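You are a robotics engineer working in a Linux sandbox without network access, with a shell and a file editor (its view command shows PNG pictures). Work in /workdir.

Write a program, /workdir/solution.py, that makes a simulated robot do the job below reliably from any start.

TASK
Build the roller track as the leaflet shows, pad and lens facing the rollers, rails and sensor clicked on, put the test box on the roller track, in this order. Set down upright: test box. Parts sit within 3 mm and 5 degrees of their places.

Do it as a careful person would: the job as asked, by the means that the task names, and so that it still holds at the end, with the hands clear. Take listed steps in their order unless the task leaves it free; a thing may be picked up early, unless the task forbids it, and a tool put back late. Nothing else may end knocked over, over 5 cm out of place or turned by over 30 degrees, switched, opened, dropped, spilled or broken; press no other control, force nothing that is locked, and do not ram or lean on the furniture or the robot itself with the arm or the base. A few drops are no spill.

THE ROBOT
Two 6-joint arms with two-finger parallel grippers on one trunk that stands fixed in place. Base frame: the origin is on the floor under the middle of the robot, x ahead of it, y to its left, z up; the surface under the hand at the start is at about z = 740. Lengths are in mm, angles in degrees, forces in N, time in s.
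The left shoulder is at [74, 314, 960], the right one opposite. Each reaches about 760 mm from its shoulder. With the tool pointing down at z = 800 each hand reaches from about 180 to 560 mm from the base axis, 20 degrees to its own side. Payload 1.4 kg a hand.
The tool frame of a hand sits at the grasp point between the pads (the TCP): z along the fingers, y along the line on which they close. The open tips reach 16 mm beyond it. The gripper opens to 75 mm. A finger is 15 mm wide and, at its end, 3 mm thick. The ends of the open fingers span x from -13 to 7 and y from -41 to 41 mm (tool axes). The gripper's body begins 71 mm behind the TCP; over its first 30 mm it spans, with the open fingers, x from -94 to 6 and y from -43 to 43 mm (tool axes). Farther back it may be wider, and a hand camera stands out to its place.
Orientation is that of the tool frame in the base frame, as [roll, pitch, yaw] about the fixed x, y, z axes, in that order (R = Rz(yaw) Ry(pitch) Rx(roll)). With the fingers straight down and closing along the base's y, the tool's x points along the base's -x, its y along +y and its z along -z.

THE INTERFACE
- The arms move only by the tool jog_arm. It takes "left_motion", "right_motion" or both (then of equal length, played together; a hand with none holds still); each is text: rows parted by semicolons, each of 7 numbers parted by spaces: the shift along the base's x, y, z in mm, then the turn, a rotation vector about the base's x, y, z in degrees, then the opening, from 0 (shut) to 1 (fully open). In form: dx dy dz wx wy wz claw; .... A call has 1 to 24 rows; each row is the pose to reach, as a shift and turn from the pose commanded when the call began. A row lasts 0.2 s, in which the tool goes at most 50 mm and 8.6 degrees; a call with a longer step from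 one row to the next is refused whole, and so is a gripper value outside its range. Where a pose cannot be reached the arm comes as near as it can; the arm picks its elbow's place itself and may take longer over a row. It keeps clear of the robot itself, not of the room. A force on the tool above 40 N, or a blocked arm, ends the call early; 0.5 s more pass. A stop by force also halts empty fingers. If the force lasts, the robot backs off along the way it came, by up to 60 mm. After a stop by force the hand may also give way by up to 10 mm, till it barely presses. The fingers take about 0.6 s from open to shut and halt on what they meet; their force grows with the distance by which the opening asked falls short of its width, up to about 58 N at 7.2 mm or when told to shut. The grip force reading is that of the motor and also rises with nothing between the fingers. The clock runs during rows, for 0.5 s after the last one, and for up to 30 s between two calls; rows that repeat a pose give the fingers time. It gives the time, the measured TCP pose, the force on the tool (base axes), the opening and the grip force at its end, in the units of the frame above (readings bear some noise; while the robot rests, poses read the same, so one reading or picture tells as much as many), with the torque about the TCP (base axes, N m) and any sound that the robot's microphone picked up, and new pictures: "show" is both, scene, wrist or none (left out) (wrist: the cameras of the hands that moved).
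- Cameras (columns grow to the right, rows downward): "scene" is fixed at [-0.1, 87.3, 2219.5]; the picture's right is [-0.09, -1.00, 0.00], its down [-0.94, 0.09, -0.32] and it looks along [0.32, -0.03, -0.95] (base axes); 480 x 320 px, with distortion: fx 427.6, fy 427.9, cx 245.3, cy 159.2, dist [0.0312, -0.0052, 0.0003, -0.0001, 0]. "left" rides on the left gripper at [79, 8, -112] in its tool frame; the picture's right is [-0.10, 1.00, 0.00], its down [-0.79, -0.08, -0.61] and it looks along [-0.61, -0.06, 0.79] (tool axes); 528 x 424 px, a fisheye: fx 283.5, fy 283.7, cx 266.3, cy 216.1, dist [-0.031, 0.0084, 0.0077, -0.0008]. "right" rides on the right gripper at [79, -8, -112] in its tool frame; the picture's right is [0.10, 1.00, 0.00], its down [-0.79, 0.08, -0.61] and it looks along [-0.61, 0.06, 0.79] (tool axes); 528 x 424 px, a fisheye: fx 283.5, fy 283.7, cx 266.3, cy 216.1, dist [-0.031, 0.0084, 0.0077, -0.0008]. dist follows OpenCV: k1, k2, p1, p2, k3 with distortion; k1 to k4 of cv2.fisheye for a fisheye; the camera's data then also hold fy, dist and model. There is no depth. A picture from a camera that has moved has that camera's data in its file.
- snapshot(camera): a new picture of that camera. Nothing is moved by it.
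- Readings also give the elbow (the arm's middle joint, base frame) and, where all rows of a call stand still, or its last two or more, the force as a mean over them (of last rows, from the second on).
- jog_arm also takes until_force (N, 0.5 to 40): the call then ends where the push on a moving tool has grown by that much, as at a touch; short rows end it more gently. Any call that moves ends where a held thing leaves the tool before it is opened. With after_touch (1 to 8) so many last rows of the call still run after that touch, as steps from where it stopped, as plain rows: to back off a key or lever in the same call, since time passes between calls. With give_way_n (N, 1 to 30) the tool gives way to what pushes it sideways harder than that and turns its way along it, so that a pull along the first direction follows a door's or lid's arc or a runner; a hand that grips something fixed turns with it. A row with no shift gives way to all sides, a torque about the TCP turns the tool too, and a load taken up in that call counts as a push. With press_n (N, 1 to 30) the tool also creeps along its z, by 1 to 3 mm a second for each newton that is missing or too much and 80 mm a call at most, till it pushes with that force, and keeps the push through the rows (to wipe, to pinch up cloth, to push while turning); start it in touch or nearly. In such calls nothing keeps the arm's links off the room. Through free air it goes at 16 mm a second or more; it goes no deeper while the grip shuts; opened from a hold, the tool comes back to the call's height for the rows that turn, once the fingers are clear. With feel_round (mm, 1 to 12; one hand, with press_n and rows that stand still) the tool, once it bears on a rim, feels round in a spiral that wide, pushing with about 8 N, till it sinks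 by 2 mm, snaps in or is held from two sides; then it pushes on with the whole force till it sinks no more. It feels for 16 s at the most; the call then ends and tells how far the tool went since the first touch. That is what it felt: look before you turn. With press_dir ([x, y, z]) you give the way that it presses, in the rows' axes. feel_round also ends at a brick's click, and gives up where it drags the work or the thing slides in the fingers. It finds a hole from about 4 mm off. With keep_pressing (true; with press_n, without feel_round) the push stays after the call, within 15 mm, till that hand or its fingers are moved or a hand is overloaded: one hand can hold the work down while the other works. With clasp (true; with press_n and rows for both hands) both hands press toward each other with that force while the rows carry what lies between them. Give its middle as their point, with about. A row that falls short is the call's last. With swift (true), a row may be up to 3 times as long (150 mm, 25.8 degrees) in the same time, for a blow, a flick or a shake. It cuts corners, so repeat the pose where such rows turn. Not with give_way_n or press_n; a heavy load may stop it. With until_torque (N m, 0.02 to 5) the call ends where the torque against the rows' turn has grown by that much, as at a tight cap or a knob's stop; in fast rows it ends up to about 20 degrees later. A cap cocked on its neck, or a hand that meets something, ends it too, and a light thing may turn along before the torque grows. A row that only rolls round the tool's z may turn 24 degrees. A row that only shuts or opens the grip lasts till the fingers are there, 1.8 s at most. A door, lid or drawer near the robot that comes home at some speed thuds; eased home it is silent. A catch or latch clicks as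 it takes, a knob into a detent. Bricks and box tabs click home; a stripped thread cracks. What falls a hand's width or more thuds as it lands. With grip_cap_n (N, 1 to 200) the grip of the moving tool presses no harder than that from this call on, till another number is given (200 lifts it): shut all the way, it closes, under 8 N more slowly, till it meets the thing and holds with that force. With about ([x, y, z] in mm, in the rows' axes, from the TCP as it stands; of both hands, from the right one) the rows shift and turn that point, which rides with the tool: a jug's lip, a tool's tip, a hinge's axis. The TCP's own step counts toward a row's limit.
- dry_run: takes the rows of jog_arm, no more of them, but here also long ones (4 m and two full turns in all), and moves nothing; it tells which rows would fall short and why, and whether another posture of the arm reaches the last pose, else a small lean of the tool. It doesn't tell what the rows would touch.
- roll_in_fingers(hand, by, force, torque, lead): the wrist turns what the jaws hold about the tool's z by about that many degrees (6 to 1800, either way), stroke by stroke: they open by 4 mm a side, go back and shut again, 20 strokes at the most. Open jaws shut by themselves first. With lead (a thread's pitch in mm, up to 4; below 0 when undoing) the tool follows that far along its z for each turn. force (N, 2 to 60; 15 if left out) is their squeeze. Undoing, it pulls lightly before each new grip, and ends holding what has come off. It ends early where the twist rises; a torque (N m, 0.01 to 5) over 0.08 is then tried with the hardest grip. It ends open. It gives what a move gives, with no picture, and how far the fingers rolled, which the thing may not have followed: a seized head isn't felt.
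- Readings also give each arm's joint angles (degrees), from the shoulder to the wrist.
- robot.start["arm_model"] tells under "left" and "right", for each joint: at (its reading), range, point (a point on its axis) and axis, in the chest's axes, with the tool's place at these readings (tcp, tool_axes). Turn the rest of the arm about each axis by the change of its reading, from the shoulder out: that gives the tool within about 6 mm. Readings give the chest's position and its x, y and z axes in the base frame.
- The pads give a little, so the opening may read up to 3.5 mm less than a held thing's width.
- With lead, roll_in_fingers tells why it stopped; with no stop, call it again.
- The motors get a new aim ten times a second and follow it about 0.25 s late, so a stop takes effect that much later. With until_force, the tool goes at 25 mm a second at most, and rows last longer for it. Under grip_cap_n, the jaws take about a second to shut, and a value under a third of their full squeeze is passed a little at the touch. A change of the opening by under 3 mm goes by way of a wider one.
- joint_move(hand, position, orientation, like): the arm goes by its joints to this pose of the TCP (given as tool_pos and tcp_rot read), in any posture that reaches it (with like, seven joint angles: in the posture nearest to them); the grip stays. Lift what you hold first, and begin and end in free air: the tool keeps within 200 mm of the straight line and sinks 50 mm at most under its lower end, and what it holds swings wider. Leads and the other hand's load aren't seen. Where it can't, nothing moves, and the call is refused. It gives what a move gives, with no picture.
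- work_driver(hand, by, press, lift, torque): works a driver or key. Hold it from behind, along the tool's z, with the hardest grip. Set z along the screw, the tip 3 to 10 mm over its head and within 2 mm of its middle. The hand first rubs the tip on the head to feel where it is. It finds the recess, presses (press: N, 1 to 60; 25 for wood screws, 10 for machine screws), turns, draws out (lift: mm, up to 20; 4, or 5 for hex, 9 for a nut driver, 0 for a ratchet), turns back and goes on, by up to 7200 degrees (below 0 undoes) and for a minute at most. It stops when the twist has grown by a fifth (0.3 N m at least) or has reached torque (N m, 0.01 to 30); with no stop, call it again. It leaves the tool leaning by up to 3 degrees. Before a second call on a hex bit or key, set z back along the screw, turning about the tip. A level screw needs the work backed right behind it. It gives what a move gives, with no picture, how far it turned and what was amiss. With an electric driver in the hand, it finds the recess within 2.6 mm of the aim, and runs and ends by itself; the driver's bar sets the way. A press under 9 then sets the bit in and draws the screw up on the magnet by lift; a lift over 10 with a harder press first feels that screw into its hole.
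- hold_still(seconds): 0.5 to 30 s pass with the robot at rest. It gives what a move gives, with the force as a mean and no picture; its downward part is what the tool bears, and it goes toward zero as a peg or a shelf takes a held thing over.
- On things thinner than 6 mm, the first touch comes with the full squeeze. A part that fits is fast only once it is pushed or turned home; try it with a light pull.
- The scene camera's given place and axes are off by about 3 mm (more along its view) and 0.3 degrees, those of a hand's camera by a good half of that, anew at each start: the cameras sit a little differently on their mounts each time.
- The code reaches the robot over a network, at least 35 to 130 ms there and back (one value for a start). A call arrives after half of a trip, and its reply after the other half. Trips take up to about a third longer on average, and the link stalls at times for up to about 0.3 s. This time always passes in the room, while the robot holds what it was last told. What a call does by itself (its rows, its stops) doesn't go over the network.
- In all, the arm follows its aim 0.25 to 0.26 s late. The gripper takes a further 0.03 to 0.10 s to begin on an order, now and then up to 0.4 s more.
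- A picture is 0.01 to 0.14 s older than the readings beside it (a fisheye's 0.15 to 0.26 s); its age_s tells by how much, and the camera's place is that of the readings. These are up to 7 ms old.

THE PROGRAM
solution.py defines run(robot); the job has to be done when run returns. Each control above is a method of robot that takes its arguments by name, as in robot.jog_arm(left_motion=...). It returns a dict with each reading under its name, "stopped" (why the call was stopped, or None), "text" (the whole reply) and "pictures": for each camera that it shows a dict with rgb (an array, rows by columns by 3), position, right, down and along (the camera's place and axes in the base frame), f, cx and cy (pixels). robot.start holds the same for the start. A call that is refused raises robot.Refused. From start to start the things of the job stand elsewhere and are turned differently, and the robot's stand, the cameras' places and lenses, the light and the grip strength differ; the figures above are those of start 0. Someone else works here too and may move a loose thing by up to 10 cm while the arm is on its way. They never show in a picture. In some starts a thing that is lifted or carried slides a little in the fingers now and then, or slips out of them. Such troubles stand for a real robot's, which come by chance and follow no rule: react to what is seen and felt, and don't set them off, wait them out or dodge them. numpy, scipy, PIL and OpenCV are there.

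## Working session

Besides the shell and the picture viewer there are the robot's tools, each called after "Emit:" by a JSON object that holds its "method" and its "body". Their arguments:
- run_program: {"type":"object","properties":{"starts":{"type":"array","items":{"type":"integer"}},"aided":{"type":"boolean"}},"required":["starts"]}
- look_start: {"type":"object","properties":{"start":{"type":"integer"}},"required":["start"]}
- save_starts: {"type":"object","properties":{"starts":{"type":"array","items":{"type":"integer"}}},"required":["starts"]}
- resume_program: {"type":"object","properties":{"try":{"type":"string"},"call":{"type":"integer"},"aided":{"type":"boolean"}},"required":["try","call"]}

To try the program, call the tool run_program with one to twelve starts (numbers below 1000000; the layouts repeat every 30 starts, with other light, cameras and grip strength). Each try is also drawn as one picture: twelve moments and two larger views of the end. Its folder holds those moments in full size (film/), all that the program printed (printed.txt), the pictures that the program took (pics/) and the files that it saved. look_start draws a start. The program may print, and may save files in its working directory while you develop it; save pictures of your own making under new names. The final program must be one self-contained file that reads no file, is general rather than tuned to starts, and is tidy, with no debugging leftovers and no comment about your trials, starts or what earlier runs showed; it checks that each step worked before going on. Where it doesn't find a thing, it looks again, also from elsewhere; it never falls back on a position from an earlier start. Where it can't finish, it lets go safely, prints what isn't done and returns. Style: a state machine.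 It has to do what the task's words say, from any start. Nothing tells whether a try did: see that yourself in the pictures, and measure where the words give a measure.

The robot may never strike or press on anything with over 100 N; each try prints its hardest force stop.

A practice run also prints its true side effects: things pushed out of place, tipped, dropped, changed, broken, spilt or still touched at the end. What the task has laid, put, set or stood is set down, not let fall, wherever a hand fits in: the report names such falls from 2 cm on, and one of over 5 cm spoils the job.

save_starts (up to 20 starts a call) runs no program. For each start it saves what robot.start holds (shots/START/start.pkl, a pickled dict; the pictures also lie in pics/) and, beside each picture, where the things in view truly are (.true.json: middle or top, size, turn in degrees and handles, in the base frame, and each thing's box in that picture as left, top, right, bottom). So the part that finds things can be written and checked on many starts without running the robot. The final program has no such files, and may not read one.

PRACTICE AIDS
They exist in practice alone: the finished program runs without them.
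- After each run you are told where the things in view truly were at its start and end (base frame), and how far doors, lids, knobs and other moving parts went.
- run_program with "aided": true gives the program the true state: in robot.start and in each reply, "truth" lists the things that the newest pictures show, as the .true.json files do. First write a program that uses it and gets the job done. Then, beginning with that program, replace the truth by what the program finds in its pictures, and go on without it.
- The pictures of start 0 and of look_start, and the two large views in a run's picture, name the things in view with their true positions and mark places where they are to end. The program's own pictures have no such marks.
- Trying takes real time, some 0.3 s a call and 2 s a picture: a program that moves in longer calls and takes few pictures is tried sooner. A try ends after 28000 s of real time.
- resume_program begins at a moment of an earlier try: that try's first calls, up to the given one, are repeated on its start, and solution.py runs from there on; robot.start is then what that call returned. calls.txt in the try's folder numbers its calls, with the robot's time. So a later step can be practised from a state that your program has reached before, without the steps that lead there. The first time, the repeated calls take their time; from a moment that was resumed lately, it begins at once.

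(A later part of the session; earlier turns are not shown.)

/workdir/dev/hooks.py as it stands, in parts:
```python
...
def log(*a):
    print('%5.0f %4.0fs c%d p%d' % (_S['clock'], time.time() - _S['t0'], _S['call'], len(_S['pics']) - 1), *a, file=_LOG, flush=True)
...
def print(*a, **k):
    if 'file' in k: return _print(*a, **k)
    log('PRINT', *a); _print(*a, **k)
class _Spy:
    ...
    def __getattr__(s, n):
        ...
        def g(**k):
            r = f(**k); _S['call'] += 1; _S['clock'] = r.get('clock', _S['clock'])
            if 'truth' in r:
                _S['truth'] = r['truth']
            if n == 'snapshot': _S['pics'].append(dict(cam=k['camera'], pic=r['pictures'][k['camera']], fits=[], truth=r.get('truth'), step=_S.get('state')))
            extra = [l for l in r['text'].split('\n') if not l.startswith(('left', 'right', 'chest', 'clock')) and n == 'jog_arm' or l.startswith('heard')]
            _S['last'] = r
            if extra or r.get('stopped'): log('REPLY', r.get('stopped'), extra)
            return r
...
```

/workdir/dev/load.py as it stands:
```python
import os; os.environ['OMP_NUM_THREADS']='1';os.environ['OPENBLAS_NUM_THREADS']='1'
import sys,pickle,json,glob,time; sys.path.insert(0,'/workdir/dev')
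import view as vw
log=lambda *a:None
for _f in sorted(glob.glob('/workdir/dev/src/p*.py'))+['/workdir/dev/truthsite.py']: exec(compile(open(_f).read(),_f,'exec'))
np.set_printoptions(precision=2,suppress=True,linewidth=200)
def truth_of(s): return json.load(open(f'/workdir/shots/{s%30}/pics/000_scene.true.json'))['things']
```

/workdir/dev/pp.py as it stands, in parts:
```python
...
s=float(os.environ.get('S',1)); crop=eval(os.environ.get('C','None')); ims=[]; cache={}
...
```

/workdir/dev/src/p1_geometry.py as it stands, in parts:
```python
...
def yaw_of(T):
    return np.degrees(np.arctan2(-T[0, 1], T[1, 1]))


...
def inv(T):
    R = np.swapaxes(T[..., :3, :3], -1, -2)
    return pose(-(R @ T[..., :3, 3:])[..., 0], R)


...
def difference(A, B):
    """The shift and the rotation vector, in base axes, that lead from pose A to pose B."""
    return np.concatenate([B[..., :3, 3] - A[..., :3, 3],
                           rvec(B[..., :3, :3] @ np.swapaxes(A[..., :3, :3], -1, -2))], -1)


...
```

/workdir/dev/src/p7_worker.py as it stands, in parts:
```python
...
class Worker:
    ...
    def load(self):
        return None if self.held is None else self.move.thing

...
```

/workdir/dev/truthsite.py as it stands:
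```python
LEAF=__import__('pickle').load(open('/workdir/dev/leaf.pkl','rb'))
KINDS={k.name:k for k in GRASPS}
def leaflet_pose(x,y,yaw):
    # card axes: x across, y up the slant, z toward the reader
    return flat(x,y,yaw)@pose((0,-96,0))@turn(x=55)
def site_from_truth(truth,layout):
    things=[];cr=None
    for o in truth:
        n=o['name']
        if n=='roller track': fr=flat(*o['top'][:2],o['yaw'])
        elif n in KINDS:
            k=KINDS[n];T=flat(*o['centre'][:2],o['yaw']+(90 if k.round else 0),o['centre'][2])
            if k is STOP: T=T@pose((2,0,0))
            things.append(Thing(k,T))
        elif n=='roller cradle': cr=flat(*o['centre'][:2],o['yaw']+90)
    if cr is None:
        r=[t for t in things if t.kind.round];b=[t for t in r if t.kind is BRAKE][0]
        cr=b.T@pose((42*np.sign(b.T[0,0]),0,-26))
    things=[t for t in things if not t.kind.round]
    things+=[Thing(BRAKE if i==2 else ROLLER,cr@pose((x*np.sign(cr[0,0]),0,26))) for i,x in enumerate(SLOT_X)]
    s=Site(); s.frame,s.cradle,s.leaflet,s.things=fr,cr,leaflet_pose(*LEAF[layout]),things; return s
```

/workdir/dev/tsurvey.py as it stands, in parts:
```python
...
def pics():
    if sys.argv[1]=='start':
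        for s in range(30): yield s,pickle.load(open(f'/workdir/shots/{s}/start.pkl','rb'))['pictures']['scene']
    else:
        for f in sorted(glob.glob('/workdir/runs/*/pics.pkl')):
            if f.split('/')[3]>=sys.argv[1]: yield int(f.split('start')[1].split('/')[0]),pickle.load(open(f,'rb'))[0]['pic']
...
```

Emit:
{"method": "run_program", "body": {"starts": [8,4,22,20,3,0,10,17], "aided": true}}

```text
start 8: the program ran to its end; ended at 482 s after 297 calls; force stops 0; side effects: none; picture: runs/014_start8/film.png
truly, at the start (base frame, mm): track roller middle [293.0, 257.0, 766.0], turned 172.0 degrees; track roller middle [334.0, 251.0, 766.0], turned 172.0 degrees; track roller middle [418.0, 240.0, 766.0], turned 172.0 degrees; track roller middle [459.0, 235.0, 766.0], turned 172.0 degrees; track roller middle [501.0, 229.0, 766.0], turned 172.0 degrees; brake roller middle [376.0, 246.0, 766.0], turned 172.0 degrees; track roller middle [543.0, 224.0, 766.0], turned 172.0 degrees; end stop middle [301.0, -364.0, 771.0], turned -12.0 degrees; guide rail middle [242.0, -46.0, 753.0], turned 87.0 degrees; guide rail middle [293.0, -18.0, 753.0], turned -87.0 degrees; photo sensor middle [565.0, -260.0, 765.0], turned -38.0 degrees; test box middle [413.0, -504.0, 775.0], turned -46.0 degrees; roller track top [455.0, -41.0, 796.0], turned -90.0 degrees; roller cradle middle [417.0, 241.0, 754.0], turned -98.0 degrees
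truly, at the end (base frame, mm): track roller middle [455.0, 85.0, 784.0], turned -90.0 degrees; track roller middle [454.0, -167.0, 784.0], turned -90.0 degrees; track roller middle [454.0, -83.0, 784.0], turned -90.0 degrees; track roller middle [454.0, -41.0, 784.0], turned -90.0 degrees; track roller middle [454.0, 1.0, 784.0], turned -90.0 degrees; brake roller middle [454.0, -125.0, 784.0], turned -90.0 degrees; track roller middle [455.0, 42.0, 784.0], turned 90.0 degrees; end stop middle [455.0, -201.0, 799.0], turned -90.0 degrees; guide rail middle [388.0, -41.0, 811.0], turned 90.0 degrees; guide rail middle [522.0, -41.0, 811.0], turned -90.0 degrees; photo sensor middle [555.0, -104.0, 823.0], turned -90.0 degrees; test box middle [456.0, -41.0, 831.0], turned 90.0 degrees; roller track top [455.0, -41.0, 796.0], turned -90.0 degrees
push_home: row 1 steps farther than a row can; nothing moved
The track is built and the test box is on it.

start 4: the program ran to its end; ended at 1236 s after 560 calls; force stops 0; side effects: none; picture: runs/014_start4/film.png
truly, at the start (base frame, mm): track roller middle [247.0, 192.0, 766.0], turned -174.0 degrees; track roller middle [288.0, 197.0, 766.0], turned -174.0 degrees; track roller middle [372.0, 206.0, 766.0], turned -174.0 degrees; track roller middle [413.0, 211.0, 766.0], turned -174.0 degrees; track roller middle [455.0, 215.0, 766.0], turned -174.0 degrees; brake roller middle [330.0, 201.0, 766.0], turned -174.0 degrees; track roller middle [497.0, 220.0, 766.0], turned -174.0 degrees; end stop middle [531.0, -401.0, 771.0], turned 28.0 degrees; guide rail middle [210.0, -167.0, 753.0], turned -92.0 degrees; guide rail middle [255.0, -74.0, 753.0], turned 92.0 degrees; photo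 sensor middle [401.0, -129.0, 765.0], turned 174.0 degrees; test box middle [381.0, -446.0, 775.0], turned 14.0 degrees; roller track top [405.0, -91.0, 796.0], turned -90.0 degrees; roller cradle middle [371.0, 206.0, 754.0], turned -84.0 degrees; leaflet middle [727.0, -184.0, 873.0], turned -94.0 degrees
truly, at the end (base frame, mm): track roller middle [404.0, 35.0, 784.0], turned -90.0 degrees; track roller middle [405.0, -7.0, 784.0], turned -90.0 degrees; track roller middle [403.0, -217.0, 784.0], turned -90.0 degrees; track roller middle [403.0, -133.0, 784.0], turned -90.0 degrees; track roller middle [403.0, -49.0, 784.0], turned -90.0 degrees; brake roller middle [403.0, -175.0, 784.0], turned 90.0 degrees; track roller middle [403.0, -91.0, 784.0], turned -90.0 degrees; end stop middle [531.0, -401.0, 771.0], turned 28.0 degrees; guide rail middle [472.0, -91.0, 811.0], turned -90.0 degrees; guide rail middle [270.0, -75.0, 747.0], turned 94.0 degrees; photo sensor middle [336.0, -351.0, 765.0], turned -180.0 degrees; test box middle [381.0, -446.0, 775.0], turned 14.0 degrees; roller track top [405.0, -91.0, 796.0], turned -90.0 degrees
grasp: the grip is 0.2 mm wide, not 14
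approach: the guide rail is not where it was
approach: the guide rail is not where it was
approach: the guide rail is not where it was
approach: the guide rail is not where it was
approach: the guide rail is not where it was
approach: the guide rail is not where it was
approach: the guide rail is not where it was
approach: the guide rail is not where it was
approach: the guide rail is not where it was
approach: the guide rail is not where it was
approach: the guide rail is not where it was
approach: the guide rail is not where it was
approach: the guide rail is not where it was
approach: the guide rail is not where it was
approach: the guide rail is not where it was
approach: the guide rail is not where it was
approach: the guide rail is not where it was
approach: the guide rail is not where it was
approach: the guide rail is not where it was
approach: the guide rail is not where it was
approach: the guide rail is not where it was
approach: the guide rail is not where it was
approach: the guide rail is not where it was
approach: the guide rail is not where it was
Not done: guide rail, end stop, photo sensor, test box

start 22: the program ran to its end; ended at 541 s after 324 calls; force stops 0; side effects: none; picture: runs/014_start22/film.png
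truly, at the start (base frame, mm): track roller middle [289.0, 126.0, 766.0], turned -161.0 degrees; track roller middle [329.0, 139.0, 766.0], turned -161.0 degrees; track roller middle [408.0, 167.0, 766.0], turned -161.0 degrees; track roller middle [448.0, 181.0, 766.0], turned -161.0 degrees; track roller middle [488.0, 194.0, 766.0], turned -161.0 degrees; brake roller middle [369.0, 153.0, 766.0], turned -161.0 degrees; track roller middle [528.0, 208.0, 766.0], turned -161.0 degrees; end stop middle [312.0, -541.0, 771.0], turned 150.0 degrees; guide rail middle [250.0, -143.0, 753.0], turned -87.0 degrees; guide rail middle [329.0, -185.0, 753.0], turned -85.0 degrees; photo sensor middle [579.0, -163.0, 765.0], turned -131.0 degrees; test box middle [429.0, -521.0, 775.0], turned 113.0 degrees; roller track top [455.0, -141.0, 796.0], turned -90.0 degrees; roller cradle middle [408.0, 167.0, 754.0], turned -71.0 degrees
truly, at the end (base frame, mm): track roller middle [454.0, -184.0, 784.0], turned 90.0 degrees; track roller middle [454.0, -267.0, 784.0], turned 90.0 degrees; track roller middle [454.0, -141.0, 784.0], turned -90.0 degrees; track roller middle [454.0, -99.0, 784.0], turned -90.0 degrees; track roller middle [455.0, -57.0, 784.0], turned -90.0 degrees; brake roller middle [453.0, -225.0, 784.0], turned 90.0 degrees; track roller middle [454.0, -15.0, 784.0], turned -90.0 degrees; end stop middle [454.0, -300.0, 799.0], turned -90.0 degrees; guide rail middle [388.0, -141.0, 811.0], turned -90.0 degrees; guide rail middle [522.0, -141.0, 811.0], turned 90.0 degrees; photo sensor middle [555.0, -204.0, 823.0], turned -94.0 degrees; test box middle [454.0, -139.0, 831.0], turned -90.0 degrees; roller track top [455.0, -141.0, 796.0], turned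 -90.0 degrees
push_home: the right arm stopped: stopped in row 10 (right hand): the arm was blocked; the commanded pose is now the measured one
find_seat: the photo sensor does not find its pins
The track is built and the test box is on it.

start 20: the program ran to its end; ended at 663 s after 382 calls; force stops 0; side effects: none; picture: runs/014_start20/film.png
truly, at the start (base frame, mm): track roller middle [298.0, 452.0, 766.0], turned 155.0 degrees; track roller middle [336.0, 434.0, 766.0], turned 155.0 degrees; track roller middle [412.0, 398.0, 766.0], turned 155.0 degrees; track roller middle [450.0, 381.0, 766.0], turned 155.0 degrees; track roller middle [489.0, 363.0, 766.0], turned 155.0 degrees; brake roller middle [374.0, 416.0, 766.0], turned 155.0 degrees; track roller middle [527.0, 345.0, 766.0], turned 155.0 degrees; end stop middle [445.0, -366.0, 771.0], turned 127.0 degrees; guide rail middle [227.0, 69.0, 753.0], turned 92.0 degrees; guide rail middle [290.0, 92.0, 753.0], turned -100.0 degrees; photo sensor middle [262.0, -323.0, 765.0], turned 90.0 degrees; test box middle [433.0, -242.0, 775.0], turned 170.0 degrees; roller track top [455.0, 59.0, 796.0], turned -90.0 degrees; roller cradle middle [412.0, 399.0, 754.0], turned -115.0 degrees
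truly, at the end (base frame, mm): track roller middle [454.0, -67.0, 784.0], turned -90.0 degrees; track roller middle [454.0, 17.0, 784.0], turned 90.0 degrees; track roller middle [455.0, 58.0, 784.0], turned 90.0 degrees; track roller middle [454.0, 101.0, 784.0], turned -90.0 degrees; track roller middle [455.0, 143.0, 784.0], turned 90.0 degrees; brake roller middle [454.0, -25.0, 784.0], turned 90.0 degrees; track roller middle [454.0, 185.0, 784.0], turned 90.0 degrees; end stop middle [456.0, -100.0, 799.0], turned -90.0 degrees; guide rail middle [388.0, 59.0, 811.0], turned 90.0 degrees; guide rail middle [522.0, 59.0, 811.0], turned -90.0 degrees; photo sensor middle [555.0, -4.0, 823.0], turned -90.0 degrees; test box middle [455.0, 57.0, 831.0], turned -89.0 degrees; roller track top [455.0, 59.0, 796.0], turned -90.0 degrees; roller cradle middle [413.0, 398.0, 754.0], turned -115.0 degrees
find_seat: the photo sensor does not find its pins
find_seat: the photo sensor does not find its pins
find_seat: the photo sensor does not find its pins
The track is built and the test box is on it.

start 3: the program ran to its end; ended at 519 s after 298 calls; force stops 0; side effects: none; picture: runs/014_start3/film.png
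truly, at the start (base frame, mm): track roller middle [276.0, 257.0, 766.0], turned -173.0 degrees; track roller middle [318.0, 261.0, 766.0], turned -173.0 degrees; track roller middle [401.0, 271.0, 766.0], turned -173.0 degrees; track roller middle [443.0, 276.0, 766.0], turned -173.0 degrees; track roller middle [484.0, 281.0, 766.0], turned -173.0 degrees; brake roller middle [359.0, 266.0, 766.0], turned -173.0 degrees; track roller middle [526.0, 285.0, 766.0], turned -173.0 degrees; end stop middle [559.0, -302.0, 771.0], turned -64.0 degrees; guide rail middle [248.0, -70.0, 753.0], turned 73.0 degrees; guide rail middle [316.0, 148.0, 753.0], turned 178.0 degrees; photo sensor middle [278.0, -421.0, 765.0], turned 57.0 degrees; test box middle [265.0, -296.0, 775.0], turned 163.0 degrees; roller track top [405.0, -41.0, 796.0], turned -90.0 degrees; roller cradle middle [400.0, 271.0, 754.0], turned -83.0 degrees
truly, at the end (base frame, mm): track roller middle [405.0, 85.0, 784.0], turned -90.0 degrees; track roller middle [404.0, -167.0, 784.0], turned -90.0 degrees; track roller middle [404.0, -83.0, 784.0], turned -90.0 degrees; track roller middle [404.0, -41.0, 784.0], turned -90.0 degrees; track roller middle [405.0, 1.0, 784.0], turned -90.0 degrees; brake roller middle [403.0, -125.0, 784.0], turned -90.0 degrees; track roller middle [405.0, 43.0, 784.0], turned -90.0 degrees; end stop middle [403.0, -200.0, 799.0], turned -90.0 degrees; guide rail middle [472.0, -41.0, 811.0], turned 90.0 degrees; guide rail middle [338.0, -41.0, 811.0], turned 90.0 degrees; photo sensor middle [505.0, -104.0, 823.0], turned -90.0 degrees; test box middle [404.0, -41.0, 831.0], turned 90.0 degrees; roller track top [405.0, -41.0, 796.0], turned -90.0 degrees
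push_home: the track roller does not go home
grasp: the right arm stopped: stopped in row 5 (right hand): the held thing left the tool; the commanded pose is now the measured one
The track is built and the test box is on it.

start 0: the program ran to its end; ended at 499 s after 293 calls; force stops 0; side effects: none; picture: runs/014_start0/film.png
truly, at the start (base frame, mm): track roller middle [408.0, 396.0, 766.0], turned 180.0 degrees; track roller middle [450.0, 396.0, 766.0], turned 180.0 degrees; track roller middle [534.0, 396.0, 766.0], turned 180.0 degrees; track roller middle [576.0, 396.0, 766.0], turned 180.0 degrees; track roller middle [618.0, 396.0, 766.0], turned 180.0 degrees; brake roller middle [492.0, 396.0, 766.0], turned 180.0 degrees; track roller middle [660.0, 396.0, 766.0], turned 180.0 degrees; end stop middle [537.0, -377.0, 771.0], turned -88.0 degrees; guide rail middle [301.0, -61.0, 753.0], turned -100.0 degrees; guide rail middle [378.0, -21.0, 753.0], turned -85.0 degrees; photo sensor middle [531.0, -167.0, 765.0], turned -114.0 degrees; test box middle [373.0, -326.0, 775.0], turned -161.0 degrees; roller track top [505.0, 59.0, 796.0], turned -90.0 degrees; roller cradle middle [533.0, 396.0, 754.0], turned -90.0 degrees
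truly, at the end (base frame, mm): track roller middle [504.0, -67.0, 784.0], turned -90.0 degrees; track roller middle [504.0, 17.0, 784.0], turned 90.0 degrees; track roller middle [504.0, 59.0, 784.0], turned -90.0 degrees; track roller middle [503.0, 101.0, 784.0], turned 90.0 degrees; track roller middle [504.0, 143.0, 784.0], turned -90.0 degrees; brake roller middle [503.0, -25.0, 784.0], turned 90.0 degrees; track roller middle [504.0, 185.0, 784.0], turned -90.0 degrees; end stop middle [507.0, -100.0, 799.0], turned -90.0 degrees; guide rail middle [438.0, 59.0, 811.0], turned -90.0 degrees; guide rail middle [572.0, 59.0, 811.0], turned -90.0 degrees; photo sensor middle [605.0, -4.0, 823.0], turned -90.0 degrees; test box middle [505.0, 59.0, 831.0], turned -90.0 degrees; roller track top [505.0, 59.0, 796.0], turned -90.0 degrees
approach: the track roller is not where it should be
grasp: the grip is 0.3 mm wide, not 18
The track is built and the test box is on it.

start 10: the program ran to its end; ended at 193 s after 138 calls; force stops 0; side effects: none; picture: runs/014_start10/film.png
truly, at the start (base frame, mm): track roller middle [395.0, 388.0, 766.0], turned -158.0 degrees; track roller middle [434.0, 403.0, 766.0], turned -158.0 degrees; track roller middle [512.0, 435.0, 766.0], turned -158.0 degrees; track roller middle [551.0, 450.0, 766.0], turned -158.0 degrees; track roller middle [590.0, 466.0, 766.0], turned -158.0 degrees; brake roller middle [473.0, 419.0, 766.0], turned -158.0 degrees; track roller middle [629.0, 481.0, 766.0], turned -158.0 degrees; end stop middle [463.0, -184.0, 771.0], turned 16.0 degrees; guide rail middle [305.0, -14.0, 753.0], turned -92.0 degrees; guide rail middle [369.0, 80.0, 753.0], turned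 -92.0 degrees; photo sensor middle [650.0, 37.0, 765.0], turned 175.0 degrees; test box middle [473.0, -366.0, 775.0], turned 163.0 degrees; roller track top [505.0, 109.0, 796.0], turned -90.0 degrees; roller cradle middle [511.0, 434.0, 754.0], turned -68.0 degrees
truly, at the end (base frame, mm): track roller middle [505.0, -17.0, 784.0], turned -90.0 degrees; track roller middle [504.0, 67.0, 784.0], turned -90.0 degrees; track roller middle [506.0, 108.0, 784.0], turned -90.0 degrees; track roller middle [551.0, 450.0, 766.0], turned -158.0 degrees; track roller middle [590.0, 466.0, 766.0], turned -158.0 degrees; brake roller middle [473.0, 419.0, 766.0], turned -158.0 degrees; track roller middle [629.0, 481.0, 766.0], turned -158.0 degrees; end stop middle [463.0, -184.0, 771.0], turned 16.0 degrees; guide rail middle [305.0, -14.0, 753.0], turned -92.0 degrees; guide rail middle [369.0, 80.0, 753.0], turned -92.0 degrees; photo sensor middle [650.0, 37.0, 765.0], turned 175.0 degrees; test box middle [473.0, -366.0, 775.0], turned 163.0 degrees; roller track top [505.0, 109.0, 796.0], turned -90.0 degrees; roller cradle middle [511.0, 434.0, 754.0], turned -68.0 degrees
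approach: the cradle is not where it was
recover: the left arm stopped: out of reach
recover: the left arm stopped: out of reach
recover: the left arm stopped: out of reach
recover: the left arm stopped: out of reach
recover: the left arm stopped: out of reach
recover: the left arm stopped: out of reach
recover: the left arm stopped: out of reach
recover: the left arm stopped: out of reach
recover: the left arm stopped: out of reach
recover: the left arm stopped: out of reach
recover: the left arm stopped: out of reach
recover: the left arm stopped: out of reach
recover: the left arm stopped: out of reach
recover: the left arm stopped: out of reach
recover: the left arm stopped: out of reach
recover: the left arm stopped: out of reach
recover: the left arm stopped: out of reach
recover: the left arm stopped: out of reach
recover: the left arm stopped: out of reach
recover: the left arm stopped: out of reach
recover: the left arm stopped: out of reach
recover: the left arm stopped: out of reach
recover: the left arm stopped: out of reach
recover: the left arm stopped: out of reach
recover: the left arm stopped: out of reach
recover: the left arm stopped: out of reach
recover: the left arm stopped: out of reach
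recover: the left arm stopped: out of reach
recover: the left arm stopped: out of reach
Not done: track roller, track roller, track roller, brake roller, guide rail, guide rail, end stop, photo sensor, test box

start 17: the program ran to its end; ended at 521 s after 373 calls; force stops 6, the hardest at 41 N; side effects: track idler is still touched; picture: runs/014_start17/film.png
truly, at the start (base frame, mm): track roller middle [400.0, 230.0, 766.0], turned -163.0 degrees; track roller middle [441.0, 242.0, 766.0], turned -163.0 degrees; track roller middle [521.0, 267.0, 766.0], turned -163.0 degrees; track roller middle [561.0, 280.0, 766.0], turned -163.0 degrees; track roller middle [601.0, 292.0, 766.0], turned -163.0 degrees; brake roller middle [481.0, 255.0, 766.0], turned -163.0 degrees; track roller middle [641.0, 305.0, 766.0], turned -163.0 degrees; end stop middle [403.0, -471.0, 771.0], turned -150.0 degrees; guide rail middle [302.0, 94.0, 753.0], turned -82.0 degrees; guide rail middle [368.0, -55.0, 753.0], turned -91.0 degrees; photo sensor middle [478.0, -73.0, 765.0], turned -7.0 degrees; test box middle [386.0, -343.0, 775.0], turned 171.0 degrees; roller track top [505.0, -41.0, 796.0], turned -90.0 degrees
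truly, at the end (base frame, mm): track roller middle [452.0, -27.0, 808.0], turned -168.0 degrees; track roller middle [441.0, 242.0, 766.0], turned -163.0 degrees; track roller middle [521.0, 267.0, 766.0], turned -163.0 degrees; track roller middle [561.0, 280.0, 766.0], turned -163.0 degrees; track roller middle [601.0, 292.0, 766.0], turned -163.0 degrees; brake roller middle [481.0, 255.0, 766.0], turned -163.0 degrees; track roller middle [641.0, 305.0, 766.0], turned -163.0 degrees; end stop middle [403.0, -471.0, 771.0], turned -150.0 degrees; guide rail middle [303.0, 89.0, 753.0], turned -80.0 degrees; guide rail middle [368.0, -55.0, 753.0], turned -91.0 degrees; photo sensor middle [531.0, -297.0, 765.0], turned -30.0 degrees; test box middle [386.0, -343.0, 775.0], turned 171.0 degrees; roller track top [505.0, -41.0, 796.0], turned -90.0 degrees; roller cradle middle [520.0, 267.0, 754.0], turned -73.0 degrees; leaflet middle [768.0, -174.0, 873.0], turned -105.0 degrees
: stopped in row 10 (left hand): the arm was blocked (hand on something outside); the commanded pose is now the measured one
push_home: the left arm stopped: stopped in row 3 (left hand): the arm was blocked (hand on something outside); the commanded pose is now the measured one
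push_home: the left arm stopped: stopped in row 10 (left hand): the arm was blocked (hand on something outside); the commanded pose is now the measured one
align: the left arm stopped: stopped in row 2 (left hand): the arm was blocked (hand on something outside); the commanded pose is now the measured one
push_home: the left arm stopped: stopped in row 10 (left hand): the arm was blocked (hand on something outside); the commanded pose is now the measured one
align: the left arm stopped: stopped in row 4 (left hand): the arm was blocked (hand on something outside); the commanded pose is now the measured one
push_home: the left arm stopped: stopped in row 8 (left hand): the arm was blocked (hand on something outside); the commanded pose is now the measured one
bring: the left arm stopped: stopped in row 2 (left hand): the arm was blocked (hand on something outside); the commanded pose is now the measured one
bring: the left arm stopped: stopped in row 10 (left hand): the force on the tool passed its limit at 40 N (the readings are from after the stop); the commanded pose is now the measured one
align: the left arm stopped: stopped in row 4 (left hand): the force on the tool passed its limit at 40 N (the readings are from after the stop); the commanded pose is now the measured one
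bring: the left arm stopped: stopped in row 2 (left hand): the force on the tool passed its limit at 40 N (the readings are from after the stop); the commanded pose is now the measured one
align: the left arm stopped: stopped in row 3 (left hand): the force on the tool passed its limit at 41 N (the readings are from after the stop); the commanded pose is now the measured one
bring: the left arm stopped: stopped in row 3 (left hand): the force on the tool passed its limit at 40 N (the readings are from after the stop); the commanded pose is now the measured one
bring: the left arm stopped: stopped in row 4 (left hand): the force on the tool passed its limit at 40 N (the readings are from after the stop); the commanded pose is now the measured one
Not done: track roller, track roller, track roller, track roller, track roller, track roller, brake roller, guide rail, guide rail, end stop, photo sensor, test box
```

```bash
cd /workdir/dev; cat > lg.sh <<'EOF'
#!/bin/bash
# lg.sh RUN_START pattern before after [nth]
f=/workdir/runs/${1%_*}_start${1#*_}/log.txt
n=$(grep -n -- "$2" $f | sed -n "${5:-1}p" | cut -d: -f1)
sed -n "$((n-$3>0?n-$3:1)),$((n+$4))p" $f | sed -E 's/^ *([0-9]+) +[0-9]+s (c[0-9]+) /\1 \2 /; s/STATE //; s/; the commanded pose is now the measured one//g; s/REPLY (.*) \[.stopped.*/REPLY \1/' | tr -s ' ' | grep -vE "${X:-zzzz}" | cut -c1-${W:-170}
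EOF
chmod +x lg.sh; ./lg.sh 014_4 'PRINT grasp' 14 12; echo; ./lg.sh 014_0 'PRINT grasp' 12 16; echo;  ./lg.sh 014_3 'PRINT grasp' 6 14
```

```text
337 c201 p70 fit n696 0.70 of 475 [-3.4 9.2 -0.1 0.7 0.5 0.5]
337 c201 p70 fit n696 0.86 of 509 [ 1.4 -0.5 -2.2 -0.3 0.4 -0.5]
337 c201 p70 colour blue 0.98 622
337 c201 p70 choose
337 c201 p70 approach guide rail right seat [254.4 -71.5 753. ] [475. -88.8 811. ] tool [-0. 0.1 -1. ] [ 0. 0.1 -1. ] grasp [-75. 0. 8.] [ 0.1 0. -1. ]
339 c203 p71 colour 0.79 [0. 2.] -1
339 c203 p71 fit n696 0.86 of 509 [ 1.4 1.2 0.8 -0. -0. -0.7]
339 c203 p71 fit n696 0.86 of 509 [ 1.4 -0.8 0.8 -0. -0. -0.2]
339 c203 p71 colour blue 0.98 622
339 c203 p71 grasp
342 c206 p72 fit n696 0.85 of 255 [ 1.6 0.2 -1.6 -0.1 0.1 -0. ]
342 c206 p72 colour blue 0.97 515
342 c206 p72 hover [-0.7 1.4 -0.7 0.4 -0.3 -0.1]
344 c207 p72 down [ 0.1 0.4 0.5 -0.1 0.1 0. ]
347 c209 p72 PRINT grasp: the grip is 0.2 mm wide, not 14
347 c209 p72 recover
349 c211 p72 look_again
353 c213 p73 colour 0.5 [ 10. -15.] 0
353 c213 p73 fit n696 0.43 of 394 [-5.7 9.1 -5.9 0.5 -0.9 1.3]
353 c213 p73 fit n696 0.45 of 486 [ 0.3 -3.6 -0.6 0.2 -5.4 0.9]
356 c215 p74 colour 0.48 [ 8. -9.] 1
356 c215 p74 fit n696 0.50 of 455 [-10.3 3.2 -3. 0.2 -0.2 1.3]
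356 c215 p74 fit n696 0.50 of 455 [-18.1 12.5 -3.4 0.2 -0.2 0.1]
356 c215 p74 survey
360 c217 p75 found guide rail 0.51 [ 212. -162.] 88
360 c217 p75 found guide rail 0.36 [ 276. -102.] 94
360 c217 p75 found end stop 0.52 [ 530. -393.] 28

357 c206 p71 fit n548 0.79 of 265 [-0.5 3.6 -5.1 1. -0.3 -0.2]
357 c206 p71 fit n548 0.70 of 311 [ 2.6 0.6 -3.9 0.8 0.1 1.1]
357 c206 p71 fit n548 0.79 of 265 [ 0. 0. -5.1 1. -0.3 -0. ]
357 c206 p71 fit n548 0.70 of 311 [-0.9 0. -4. 0.8 0.1 -0. ]
357 c206 p71 facing [1.29 0.2 ]
357 c206 p71 colour yellow 0.99 533
357 c206 p71 colour orange 0.88 160
357 c206 p71 grasp
360 c209 p72 fit n548 0.80 of 270 [-1.1 0.9 2.7 -0.8 0.5 -0.4]
360 c209 p72 colour yellow 0.92 558
360 c209 p72 hover [-0.4 -0.1 1.9 -0.8 -1. -0.1]
363 c210 p72 down [-1.7 0.1 -0.9 -0.1 -0.5 0.1]
365 c212 p72 PRINT grasp: the grip is 0.3 mm wide, not 18
365 c212 p72 recover
368 c214 p72 look_again
372 c216 p73 colour 0.42 [-8. -3.] 179
372 c216 p73 fit n548 0.66 of 341 [-7.8 -4.4 -5.4 -1.3 0.1 -0.7]
372 c216 p73 fit n548 0.71 of 258 [ 0.1 -1.1 -5.1 -1.5 0.4 -0.1]
372 c216 p73 fit n548 0.71 of 258 [ 0. -0. -5.1 -1.5 0.4 0. ]
372 c216 p73 fit n548 0.66 of 340 [ 0. -0.3 -5.3 -1.4 0.2 0.1]
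372 c216 p73 facing [0.71 1.46]
372 c216 p73 colour yellow 0.9 558
372 c216 p73 choose
372 c216 p73 approach end stop right seat [ 528. -390.7 771. ] [ 503.6 -108.1 799. ] tool [ 0.1 0. -1. ] [ 0.1 0. -1. ] grasp [ -2. -25. 21.] [ 0. 0.1 -1. ]
378 c218 p74 colour 0.72 [2. 5.] 182
378 c218 p74 fit n548 0.82 of 272 [ 2.1 3.3 -1.1 -0.1 0.3 1.1]
378 c218 p74 fit n548 0.72 of 366 [-0. -1.4 -1.4 -0.3 0.4 -0.1]
378 c218 p74 fit n548 0.82 of 272 [ 0.4 0.3 -2.2 -0.3 0.3 0.5]
378 c218 p74 fit n548 0.72 of 366 [-0.1 0.4 -1.4 -0.3 0.4 0.5]

463 c260 p91 grasp
465 c263 p92 fit n336 0.85 of 149 [ 0.7 1.3 0.7 -0.1 0.3 0.2]
465 c263 p92 colour brown 0.99 808
465 c263 p92 hover [-1.7 -1. -0. -0.3 -0.5 -0.1]
467 c264 p92 down [ 0.4 -0.4 0.6 0.1 -0.2 -0. ]
471 c266 p92 REPLY stopped in row 5 (right hand): the held thing left the tool
471 c266 p92 PRINT grasp: the right arm stopped: stopped in row 5 (right hand): the held thing left the tool
471 c266 p92 recover
474 c268 p92 look_again
477 c270 p93 colour 0.67 [-2. 2.] -1
477 c270 p93 fit n336 0.84 of 189 [-0.7 1.5 0.7 -1.1 0.7 -0.9]
477 c270 p93 fit n336 0.84 of 189 [ 1.3 -0.5 0.7 -1.1 0.7 0.1]
477 c270 p93 colour brown 0.99 808
477 c270 p93 choose
477 c270 p93 approach test box right seat [ 262.5 -293. 775. ] [405.2 -36.6 831. ] tool [-0.4 0.1 -0.9] [ 0. 0.4 -0.9] grasp [-20. 0. 19.] [ 0.4 0. -0.9]
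481 c272 p94 colour 0.59 [0. 0.] 0
481 c272 p94 fit n336 0.79 of 123 [-0.3 1.3 -0.1 0. -0.2 -0.6]
481 c272 p94 fit n336 0.79 of 123 [-0.3 1.3 -0.2 0. -0.2 -0.6]
481 c272 p94 colour brown 1.0 808
481 c272 p94 grasp
483 c275 p95 fit n336 0.82 of 122 [ 0.6 0.5 -0.2 0.1 0. 0.2]
```

```bash
cd /workdir/dev; X='colour|REPLY' ./lg.sh 014_17 'PRINT' 22 14; echo; X='colour' ./lg.sh 014_10 'PRINT' 4 4;  echo; X='colour|fit' ./lg.sh 014_3 'PRINT' 32 22
```

```text
87 c38 p12 hover [-0.5 -0. 0.4 -0. -0.1 0.1]
90 c39 p12 down [ 1.7 -0.3 0.5 0. -0.1 -0.1]
93 c41 p12 bring
97 c43 p13 fit n86 0.76 of 88 [-5.3 -0.5 4.6 -0.1 -1.3 -0.2]
97 c43 p13 fit n2802 0.77 of 877 [-3. -1.6 -1.5 0.2 -0.3 -0.4]
97 c43 p13 feet [-1.3 3.1 41.9] [-3.3 3.1 42.4] turn [0.2 1.6 0.9]
97 c43 p13 align
99 c45 p14 fit n86 0.75 of 83 [ 0. 0.1 -0.1 0. -0.2 0. ]
99 c45 p14 fit n2802 0.76 of 701 [ 0.6 0.8 -1.2 0.1 0.1 0.5]
99 c45 p14 feet [ 1.9 0.3 21.7] [ 1. 0.3 21.3] turn [-0.2 0.2 0.4]
99 c45 p14 push_home
102 c47 p15 fit n86 0.74 of 37 [ 0.5 -0.2 -0.3 -0. -0.1 -0.1]
102 c47 p15 fit n2802 0.73 of 610 [ 1. 2.2 1. -0.6 0.2 0. ]
102 c47 p15 feet [ 2.6 2.1 -3.1] [ 1.6 2.1 -1.1] turn [ 0.8 -0.7 0.4]
106 c49 p16 fit n86 0.73 of 37 [-0. 0.1 -0.1 0. -0. 0. ]
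106 c49 p16 fit n2802 0.72 of 602 [ 0.5 0.8 -0.1 -0.3 -0. -0. ]
106 c49 p16 feet [ 2.4 2. -3. ] [ 1. 2. -0.8] turn [ 0.9 -1.5 0.6]
109 c50 p16 PRINT push_home: the left arm stopped: stopped in row 10 (left hand): the arm was blocked
109 c50 p16 recover
111 c51 p16 bring
112 c53 p17 fit n86 0.74 of 85 [-0.5 0.1 0.4 -0. -0.2 -0. ]
112 c53 p17 fit n2802 0.76 of 877 [-0.5 -3.9 -1.1 0.9 -0.1 0.1]
112 c53 p17 feet [-7.3 -2.2 44.9] [-7.7 -2.2 43.2] turn [-0.8 2. 0.1]
112 c53 p17 align
115 c55 p18 fit n86 0.73 of 80 [-0.1 -0.1 0.3 0. 0.2 0.1]
115 c55 p18 fit n2802 0.76 of 722 [ 0.7 -1. -0.1 0.2 0. 0. ]
115 c55 p18 feet [-3.5 -0.1 22.9] [-3.1 -0.1 22. ] turn [-0.4 0.9 -0.2]

140 c78 p27 choose
140 c78 p27 approach track roller left seat [524. 447.5 766. ] [505.2 149.6 783.5] tool [ 0. -0.1 -1. ] [ 0.1 -0. -1. ] grasp [0. 0. 3.] [ 0. -0.1 -1. ]
143 c80 p28 fit n1404 0.40 of 1131 [ 18.7 -5.8 -12.5 0. 1.5 -0.6]
143 c80 p28 PRINT approach: the cradle is not where it was
143 c80 p28 recover
146 c82 p28 PRINT recover: the left arm stopped: out of reach
146 c82 p28 recover
148 c84 p28 PRINT recover: the left arm stopped: out of reach

168 c90 p32 down [ 0.4 -1.7 1.3 0.5 0. 0.1]
170 c92 p32 bring
174 c94 p33 feet [ 2.8 -1.4 50.9] [ 2.3 -1.4 51.8] turn [ 0.4 -0.6 0.2]
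174 c94 p33 align
177 c96 p34 feet [ 1.5 -1.2 22.3] [ 1.1 -1.2 21.2] turn [-0.5 -0.1 0.2]
177 c96 p34 push_home
181 c98 p35 feet [-0.2 1.7 -0.3] [1. 1.7 1.9] turn [ 0.9 -0.3 -0.5]
184 c100 p36 feet [ 0.4 2.1 -0. ] [1.1 2.1 2.6] turn [ 1.1 0.1 -0.3]
187 c102 p37 feet [ 0.4 2.2 -0.1] [1. 2.2 2.9] turn [ 1.3 -0.2 -0.3]
190 c104 p38 feet [ 0.3 2.3 -0.1] [0.9 2.2 3.4] turn [ 1.5 -0.5 -0.3]
194 c106 p39 feet [0.1 2.1 0. ] [0.7 2.1 3.4] turn [ 1.5 -0.7 -0.2]
194 c106 p39 PRINT push_home: the track roller does not go home
194 c106 p39 recover
198 c107 p39 bring
200 c109 p40 feet [ 0.9 -1.2 48.9] [-0.1 -1.3 44.3] turn [-2. -0.6 0.4]
200 c109 p40 align
203 c111 p41 feet [-1. 0.9 23.6] [-0.8 0.9 22.2] turn [-0.6 -0.1 -0.1]
203 c111 p41 push_home
206 c113 p42 feet [ 0.1 0.1 -0.4] [ 0.6 0.1 -0.4] turn [-0. 0.1 -0.2]
206 c113 p42 release
211 c116 p42 verify
211 c117 p43 judge
```

```bash
cd /workdir/dev; N=2 python3 pp.py 014_17:13 014_17:16 014_17:22 014_10:28 014_10:21 014_4:73:raw; X='colour|REPLY|fit' ./lg.sh 014_17 'PRINT' 0 60 | cut -c1-110 | tail -42; head -5 ../runs/014_start17/printed.txt | cut -c1-200
```

```text
109 c50 p16 PRINT push_home: the left arm stopped: stopped in row 10 (left hand): the arm was blocked
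109 c50 p16 recover
111 c51 p16 bring
112 c53 p17 feet [-7.3 -2.2 44.9] [-7.7 -2.2 43.2] turn [-0.8 2. 0.1]
112 c53 p17 align
115 c55 p18 feet [-3.5 -0.1 22.9] [-3.1 -0.1 22. ] turn [-0.4 0.9 -0.2]
116 c57 p19 feet [-1.5 -0.5 22.9] [-1.4 -0.5 22.5] turn [-0.2 0.3 -0.1]
116 c57 p19 push_home
120 c59 p20 feet [ 3.2 1.4 21. ] [ 7.1 1.2 16.4] turn [-2. -2.3 -1.6]
124 c62 p21 feet [ 2.9 0.9 21.2] [ 5. 0.8 16.2] turn [-2.2 -2.9 -0.9]
126 c63 p21 PRINT push_home: row 1 steps farther than a row can; nothing moved
126 c63 p21 recover
128 c64 p21 bring
129 c66 p22 feet [-4.7 -2.4 48.3] [-4.7 -2.4 47.9] turn [-0.2 1. -0. ]
129 c66 p22 align
132 c68 p23 feet [-1. -3.2 22.6] [-0.6 -3.2 21.8] turn [-0.3 0.4 -0.1]
133 c70 p24 feet [ 0. -2.7 22.8] [ 0.7 -2.7 21.7] turn [-0.5 0.3 -0.3]
134 c72 p25 feet [-0.2 -2.7 23. ] [ 0.5 -2.7 21.8] turn [-0.5 0.3 -0.3]
push_home: the left arm stopped: stopped in row 10 (left hand): the arm was blocked; the commanded pose is now the measured one
push_home: row 1 steps farther than a row can; nothing moved
push_home: the left arm stopped: stopped in row 10 (left hand): the arm was blocked; the commanded pose is now the measured one
push_home: row 1 steps farther than a row can; nothing moved
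push_home: the track roller does not go home
```

View /tmp/a.png

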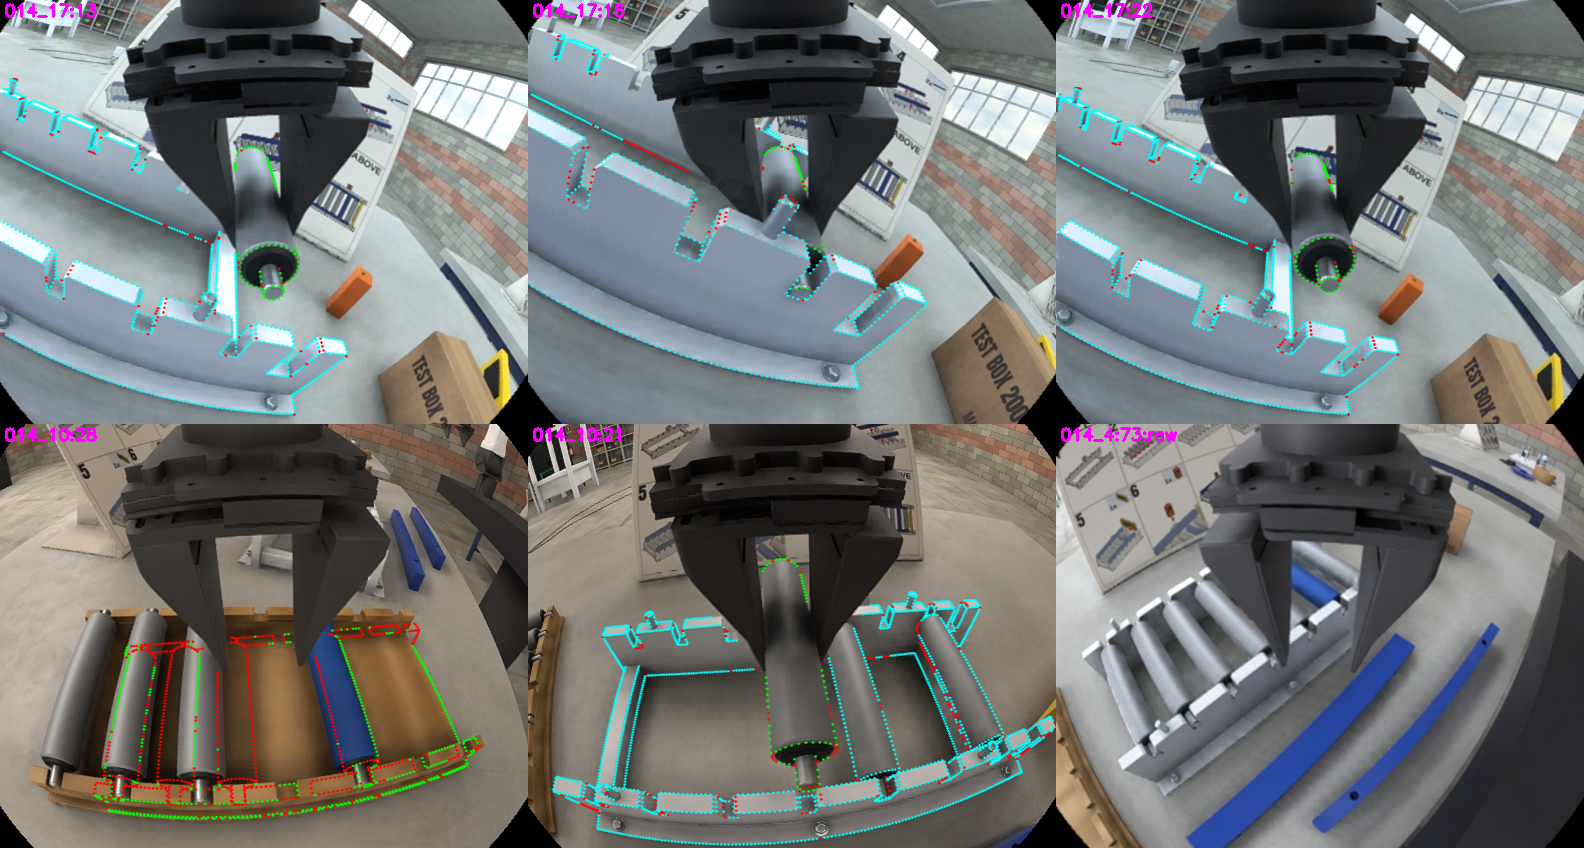

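```bash
cd /workdir/dev; grep REPLY ../runs/014_start10/log.txt | head -3 | cut -c1-420; grep -E 'n1[0-9]{3}|n2[0-9]{3}|n3[0-9]{3}|approach' ../runs/014_start10/log.txt | tail -24 | cut -c1-150 | tr -s ' '; X='colour|fit' ./lg.sh 014_22 'PRINT' 14 34 | cut -c1-120
```

```text
 70 108s c30 p10 fit n2802 0.76 of 644 [ 1.6 -0.4 -0.8 -0.4 -0. 0.1]
 74 114s c32 p11 fit n2802 0.72 of 601 [ 1.3 -0.5 0.3 -0.2 0. 0.1]
 78 123s c36 p12 fit n2888 0.74 of 1069 [-0.9 0.8 -1. 0.2 0.1 -0. ]
 78 125s c36 p12 STATE approach track roller left seat [427.2 398.8 766. ] [505. 65.6 783.5] tool [ 0. -0.1 -1. ] [ 0.1 -0.1 -1. ] grasp [0. 0. 
 83 132s c38 p13 fit n1576 0.73 of 1323 [-0.3 3.4 -0. 0. 0.4 0.3]
 86 138s c41 p14 fit n1576 0.74 of 1134 [ 0.5 -0.6 -0.3 -0. 0.1 -0. ]
 95 156s c46 p15 fit n2888 0.74 of 1426 [ 1.3 -3.5 0.5 -0.1 0.7 0.1]
 98 161s c48 p16 fit n2888 0.75 of 1319 [ 0.2 -0.2 -0.5 0. -0. 0.4]
 101 166s c50 p17 fit n2888 0.73 of 1169 [-0.4 1.6 0.4 -0.2 0.1 -0. ]
 105 173s c54 p18 fit n2974 0.76 of 1771 [-2. 0.9 -3.2 0.1 0. -0.2]
 105 174s c54 p18 STATE approach track roller left seat [506. 431.4 766. ] [505.1 107.6 783.5] tool [ 0. -0.1 -1. ] [ 0.1 -0. -1. ] grasp [0. 0. 
 110 179s c56 p19 fit n1490 0.71 of 1268 [-1.7 4.1 1. -0.3 0.2 -0.2]
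 113 186s c59 p20 fit n1490 0.74 of 1190 [-0.4 -0.8 -1.1 0.2 0.1 0.4]
 122 202s c64 p21 fit n2974 0.75 of 1662 [-0. -2.4 0.5 -0. 0.2 -0.2]
 125 209s c66 p22 fit n2974 0.75 of 1467 [ 1.5 1. 1.7 -0.2 0.4 0.4]
 127 216s c68 p23 fit n2974 0.76 of 1453 [-1.5 0.4 -3.9 0.1 -0.5 0.1]
 128 220s c70 p24 fit n2974 0.75 of 1484 [ 0.8 -0.4 1.9 -0. 0.2 -0.2]
 131 228s c72 p25 fit n2974 0.74 of 1272 [ 0.5 0. 0.3 -0. 0.2 0. ]
 136 239s c76 p26 fit n3060 0.74 of 1876 [ 0.1 -0.6 -0.6 -0.2 0.4 0.2]
 136 239s c76 p26 STATE approach track roller left seat [543. 449.8 766. ] [505.2 149.6 783.5] tool [ 0. -0.1 -1. ] [ 0.1 -0. -1. ] grasp [0. 0. 
 140 247s c78 p27 fit n1404 0.69 of 1172 [-19.1 -1.9 -11.5 -1.1 3. -0.3]
 140 248s c78 p27 STATE approach track roller left seat [524. 447.5 766. ] [505.2 149.6 783.5] tool [ 0. -0.1 -1. ] [ 0.1 -0. -1. ] grasp [0. 0. 
 143 255s c80 p28 fit n1404 0.40 of 1131 [ 18.7 -5.8 -12.5 0. 1.5 -0.6]
 143 255s c80 p28 PRINT approach: the cradle is not where it was
440 c253 p87 feet [2.5 1.6 7.1] turn [ 0.2 -0.3 0. ]
443 c255 p88 feet [2.2 1.7 7.1] turn [ 0.9 -0.5 -0.2]
446 c257 p89 feet [1.9 1.1 7.1] turn [ 1.1 -0.9 -0.2]
450 c259 p90 feet [1.6 0.3 7. ] turn [ 0.8 -1.2 -0.2]
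453 c260 p90 REPLY stopped in row 10 (right hand): the arm was blocked ['stops so far: 1', 'stopped in row 10 (right han
453 c260 p90 PRINT push_home: the right arm stopped: stopped in row 10 (right hand): the arm was blocked
453 c260 p90 recover
456 c261 p90 REPLY None ['stops so far: 1']
456 c261 p90 bring
457 c262 p90 REPLY None ['stops so far: 1']
457 c263 p91 feet [ -2.7 -10. 36.4] turn [-2.3 -0.6 0.5]
457 c263 p91 align
460 c264 p91 REPLY None ['stops so far: 1']
460 c265 p92 feet [-0.1 -9.2 6.8] turn [-2.4 -0.1 0.6]
461 c266 p92 REPLY None ['stops so far: 1']
461 c267 p93 feet [ 0.4 -7.5 7.3] turn [-1.8 0.1 0.5]
463 c268 p93 REPLY None ['stops so far: 1']
463 c269 p94 feet [ 1.1 -6.2 9.9] turn [-1.6 -0. 0.2]
464 c270 p94 REPLY None ['stops so far: 1']
464 c271 p95 feet [ 0.7 -4.5 12.1] turn [-1.2 0.1 0.2]
464 c271 p95 find_seat
470 c272 p95 REPLY None ['stops so far: 1']
```

```bash
cd /workdir/dev; sed -i "s/if not l.startswith(('left', 'right', 'chest', 'clock')) and n == 'jog_arm' or/if not l.startswith(('left', 'right', 'chest', 'clock', 'stops so')) and n == 'jog_arm' or/" hooks.py; N=1 python3 pp.py 014_10:19 014_10:27 014_10:28; cat > /tmp/t.py <<'EOF'
from load import *
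P=pickle.load(open('/workdir/runs/014_start10/pics.pkl','rb'))
for i in (5,6,7,13,14,19,20,26,27,28):
    p=P[i]; s=p['state']; print(i,p['cam'],p['step'],'cr',s['cradle'][:2,3],round(yaw_of(s['cradle']),1),'read',p['read'][:3,3],'err0',difference(p['read'],p.get('T0',p['T'])@inv(p['mount'])),'err',difference(p['read'],p['T']@inv(p['mount'])))
print([ (o['name'],o.get('centre')) for o in P[27]['truth']])
EOF
cp /tmp/t.py t7.py; python3 t7.py; grep -a -A3 'short' ../runs/014_start10/log.txt | head; grep -c . ../runs/014_start10/calls.txt; sed -n 82,83p ../runs/014_start10/calls.txt | cut -c1-300
```

```text
5 left approach cr [510. 430.] 21.0 read [396.  384.6 843. ] err0 [-4.47 -1.18  1.6  -2.07 -1.12  2.61] err [-8.17 -0.48  2.48 -2.49 -3.09  2.58]
6 left grasp cr [504.56 429.63] 20.8 read [394.6 384.7 801.3] err0 [-7.6  -0.55  2.65 -2.5  -3.03  2.66] err [-7.6  -0.69  3.01 -2.38 -3.03  2.66]
7 left grasp cr [507.21 428.18] 20.7 read [394.8 384.1 799.8] err0 [-7.56 -0.69  2.99 -2.39 -3.03  2.68] err [-7.85 -0.71  1.89 -2.37 -3.3   2.68]
13 left approach cr [505.8  428.56] 20.7 read [439.7 398.5 842.7] err0 [-7.26  0.37  1.09 -2.36 -2.87  2.72] err [-7.91  0.39  0.67 -2.38 -3.23  2.71]
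14 left grasp cr [505.53 431.93] 21.0 read [436.2 401.2 802.6] err0 [-7.61  0.37  0.76 -2.34 -3.23  2.77] err [-7.77  0.33  0.87 -2.31 -3.37  2.77]
19 left approach cr [506.01 431.36] 21.0 read [516.7 428.3 844.5] err0 [-8.15  3.46  0.81 -2.12 -2.95  2.88] err [-8.46  2.92 -0.22 -1.83 -3.13  2.87]
20 left grasp cr [504.32 435.44] 20.8 read [513.2 432.7 805.1] err0 [-8.17  2.99  0.03 -1.81 -3.17  2.89] err [-8.27  3.22  1.12 -2.01 -3.26  2.9 ]
26 left verify cr [503.87 434.59] 21.2 read [505.4 109.  859.9] err0 [-1.75 -2.8  -0.22 -3.83 -1.73  3.15] err [-1.55 -2.19 -0.75 -4.08 -2.14  3.32]
27 left approach cr [503.87 434.59] 21.2 read [545.2 442.6 843.1] err0 [-9.    5.2   0.3  -1.97 -2.94  3.06] err [-15.05   2.97  14.58  -0.95  -5.95   2.98]
28 left approach cr [484.72 432.67] 20.9 read [534.3 444.2 826.1] err0 [-13.98   2.83  12.94  -0.92  -5.83   3.09] err [-13.98   2.83  12.94  -0.92  -5.83   3.09]
[('track roller', [505.0, -17.0, 784.0]), ('track roller', [504.0, 67.0, 784.0]), ('track roller', [506.0, 108.0, 784.0]), ('track roller', [551.0, 450.0, 766.0]), ('track roller', [590.0, 466.0, 766.0]), ('brake roller', [473.0, 419.0, 766.0]), ('track roller', [629.0, 481.0, 766.0]), ('end stop', [463.0, -184.0, 771.0]), ('guide rail', [305.0, -14.0, 753.0]), ('guide rail', [369.0, 80.0, 753.0]), ('photo sensor', [650.0, 37.0, 765.0]), ('test box', [473.0, -366.0, 775.0]), ('roller track', None), ('roller cradle', [511.0, 434.0, 754.0]), ('leaflet', [831.0, 95.0, 873.0])]
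138
82 146.2 s jog_arm
83 147.0 s jog_arm
```

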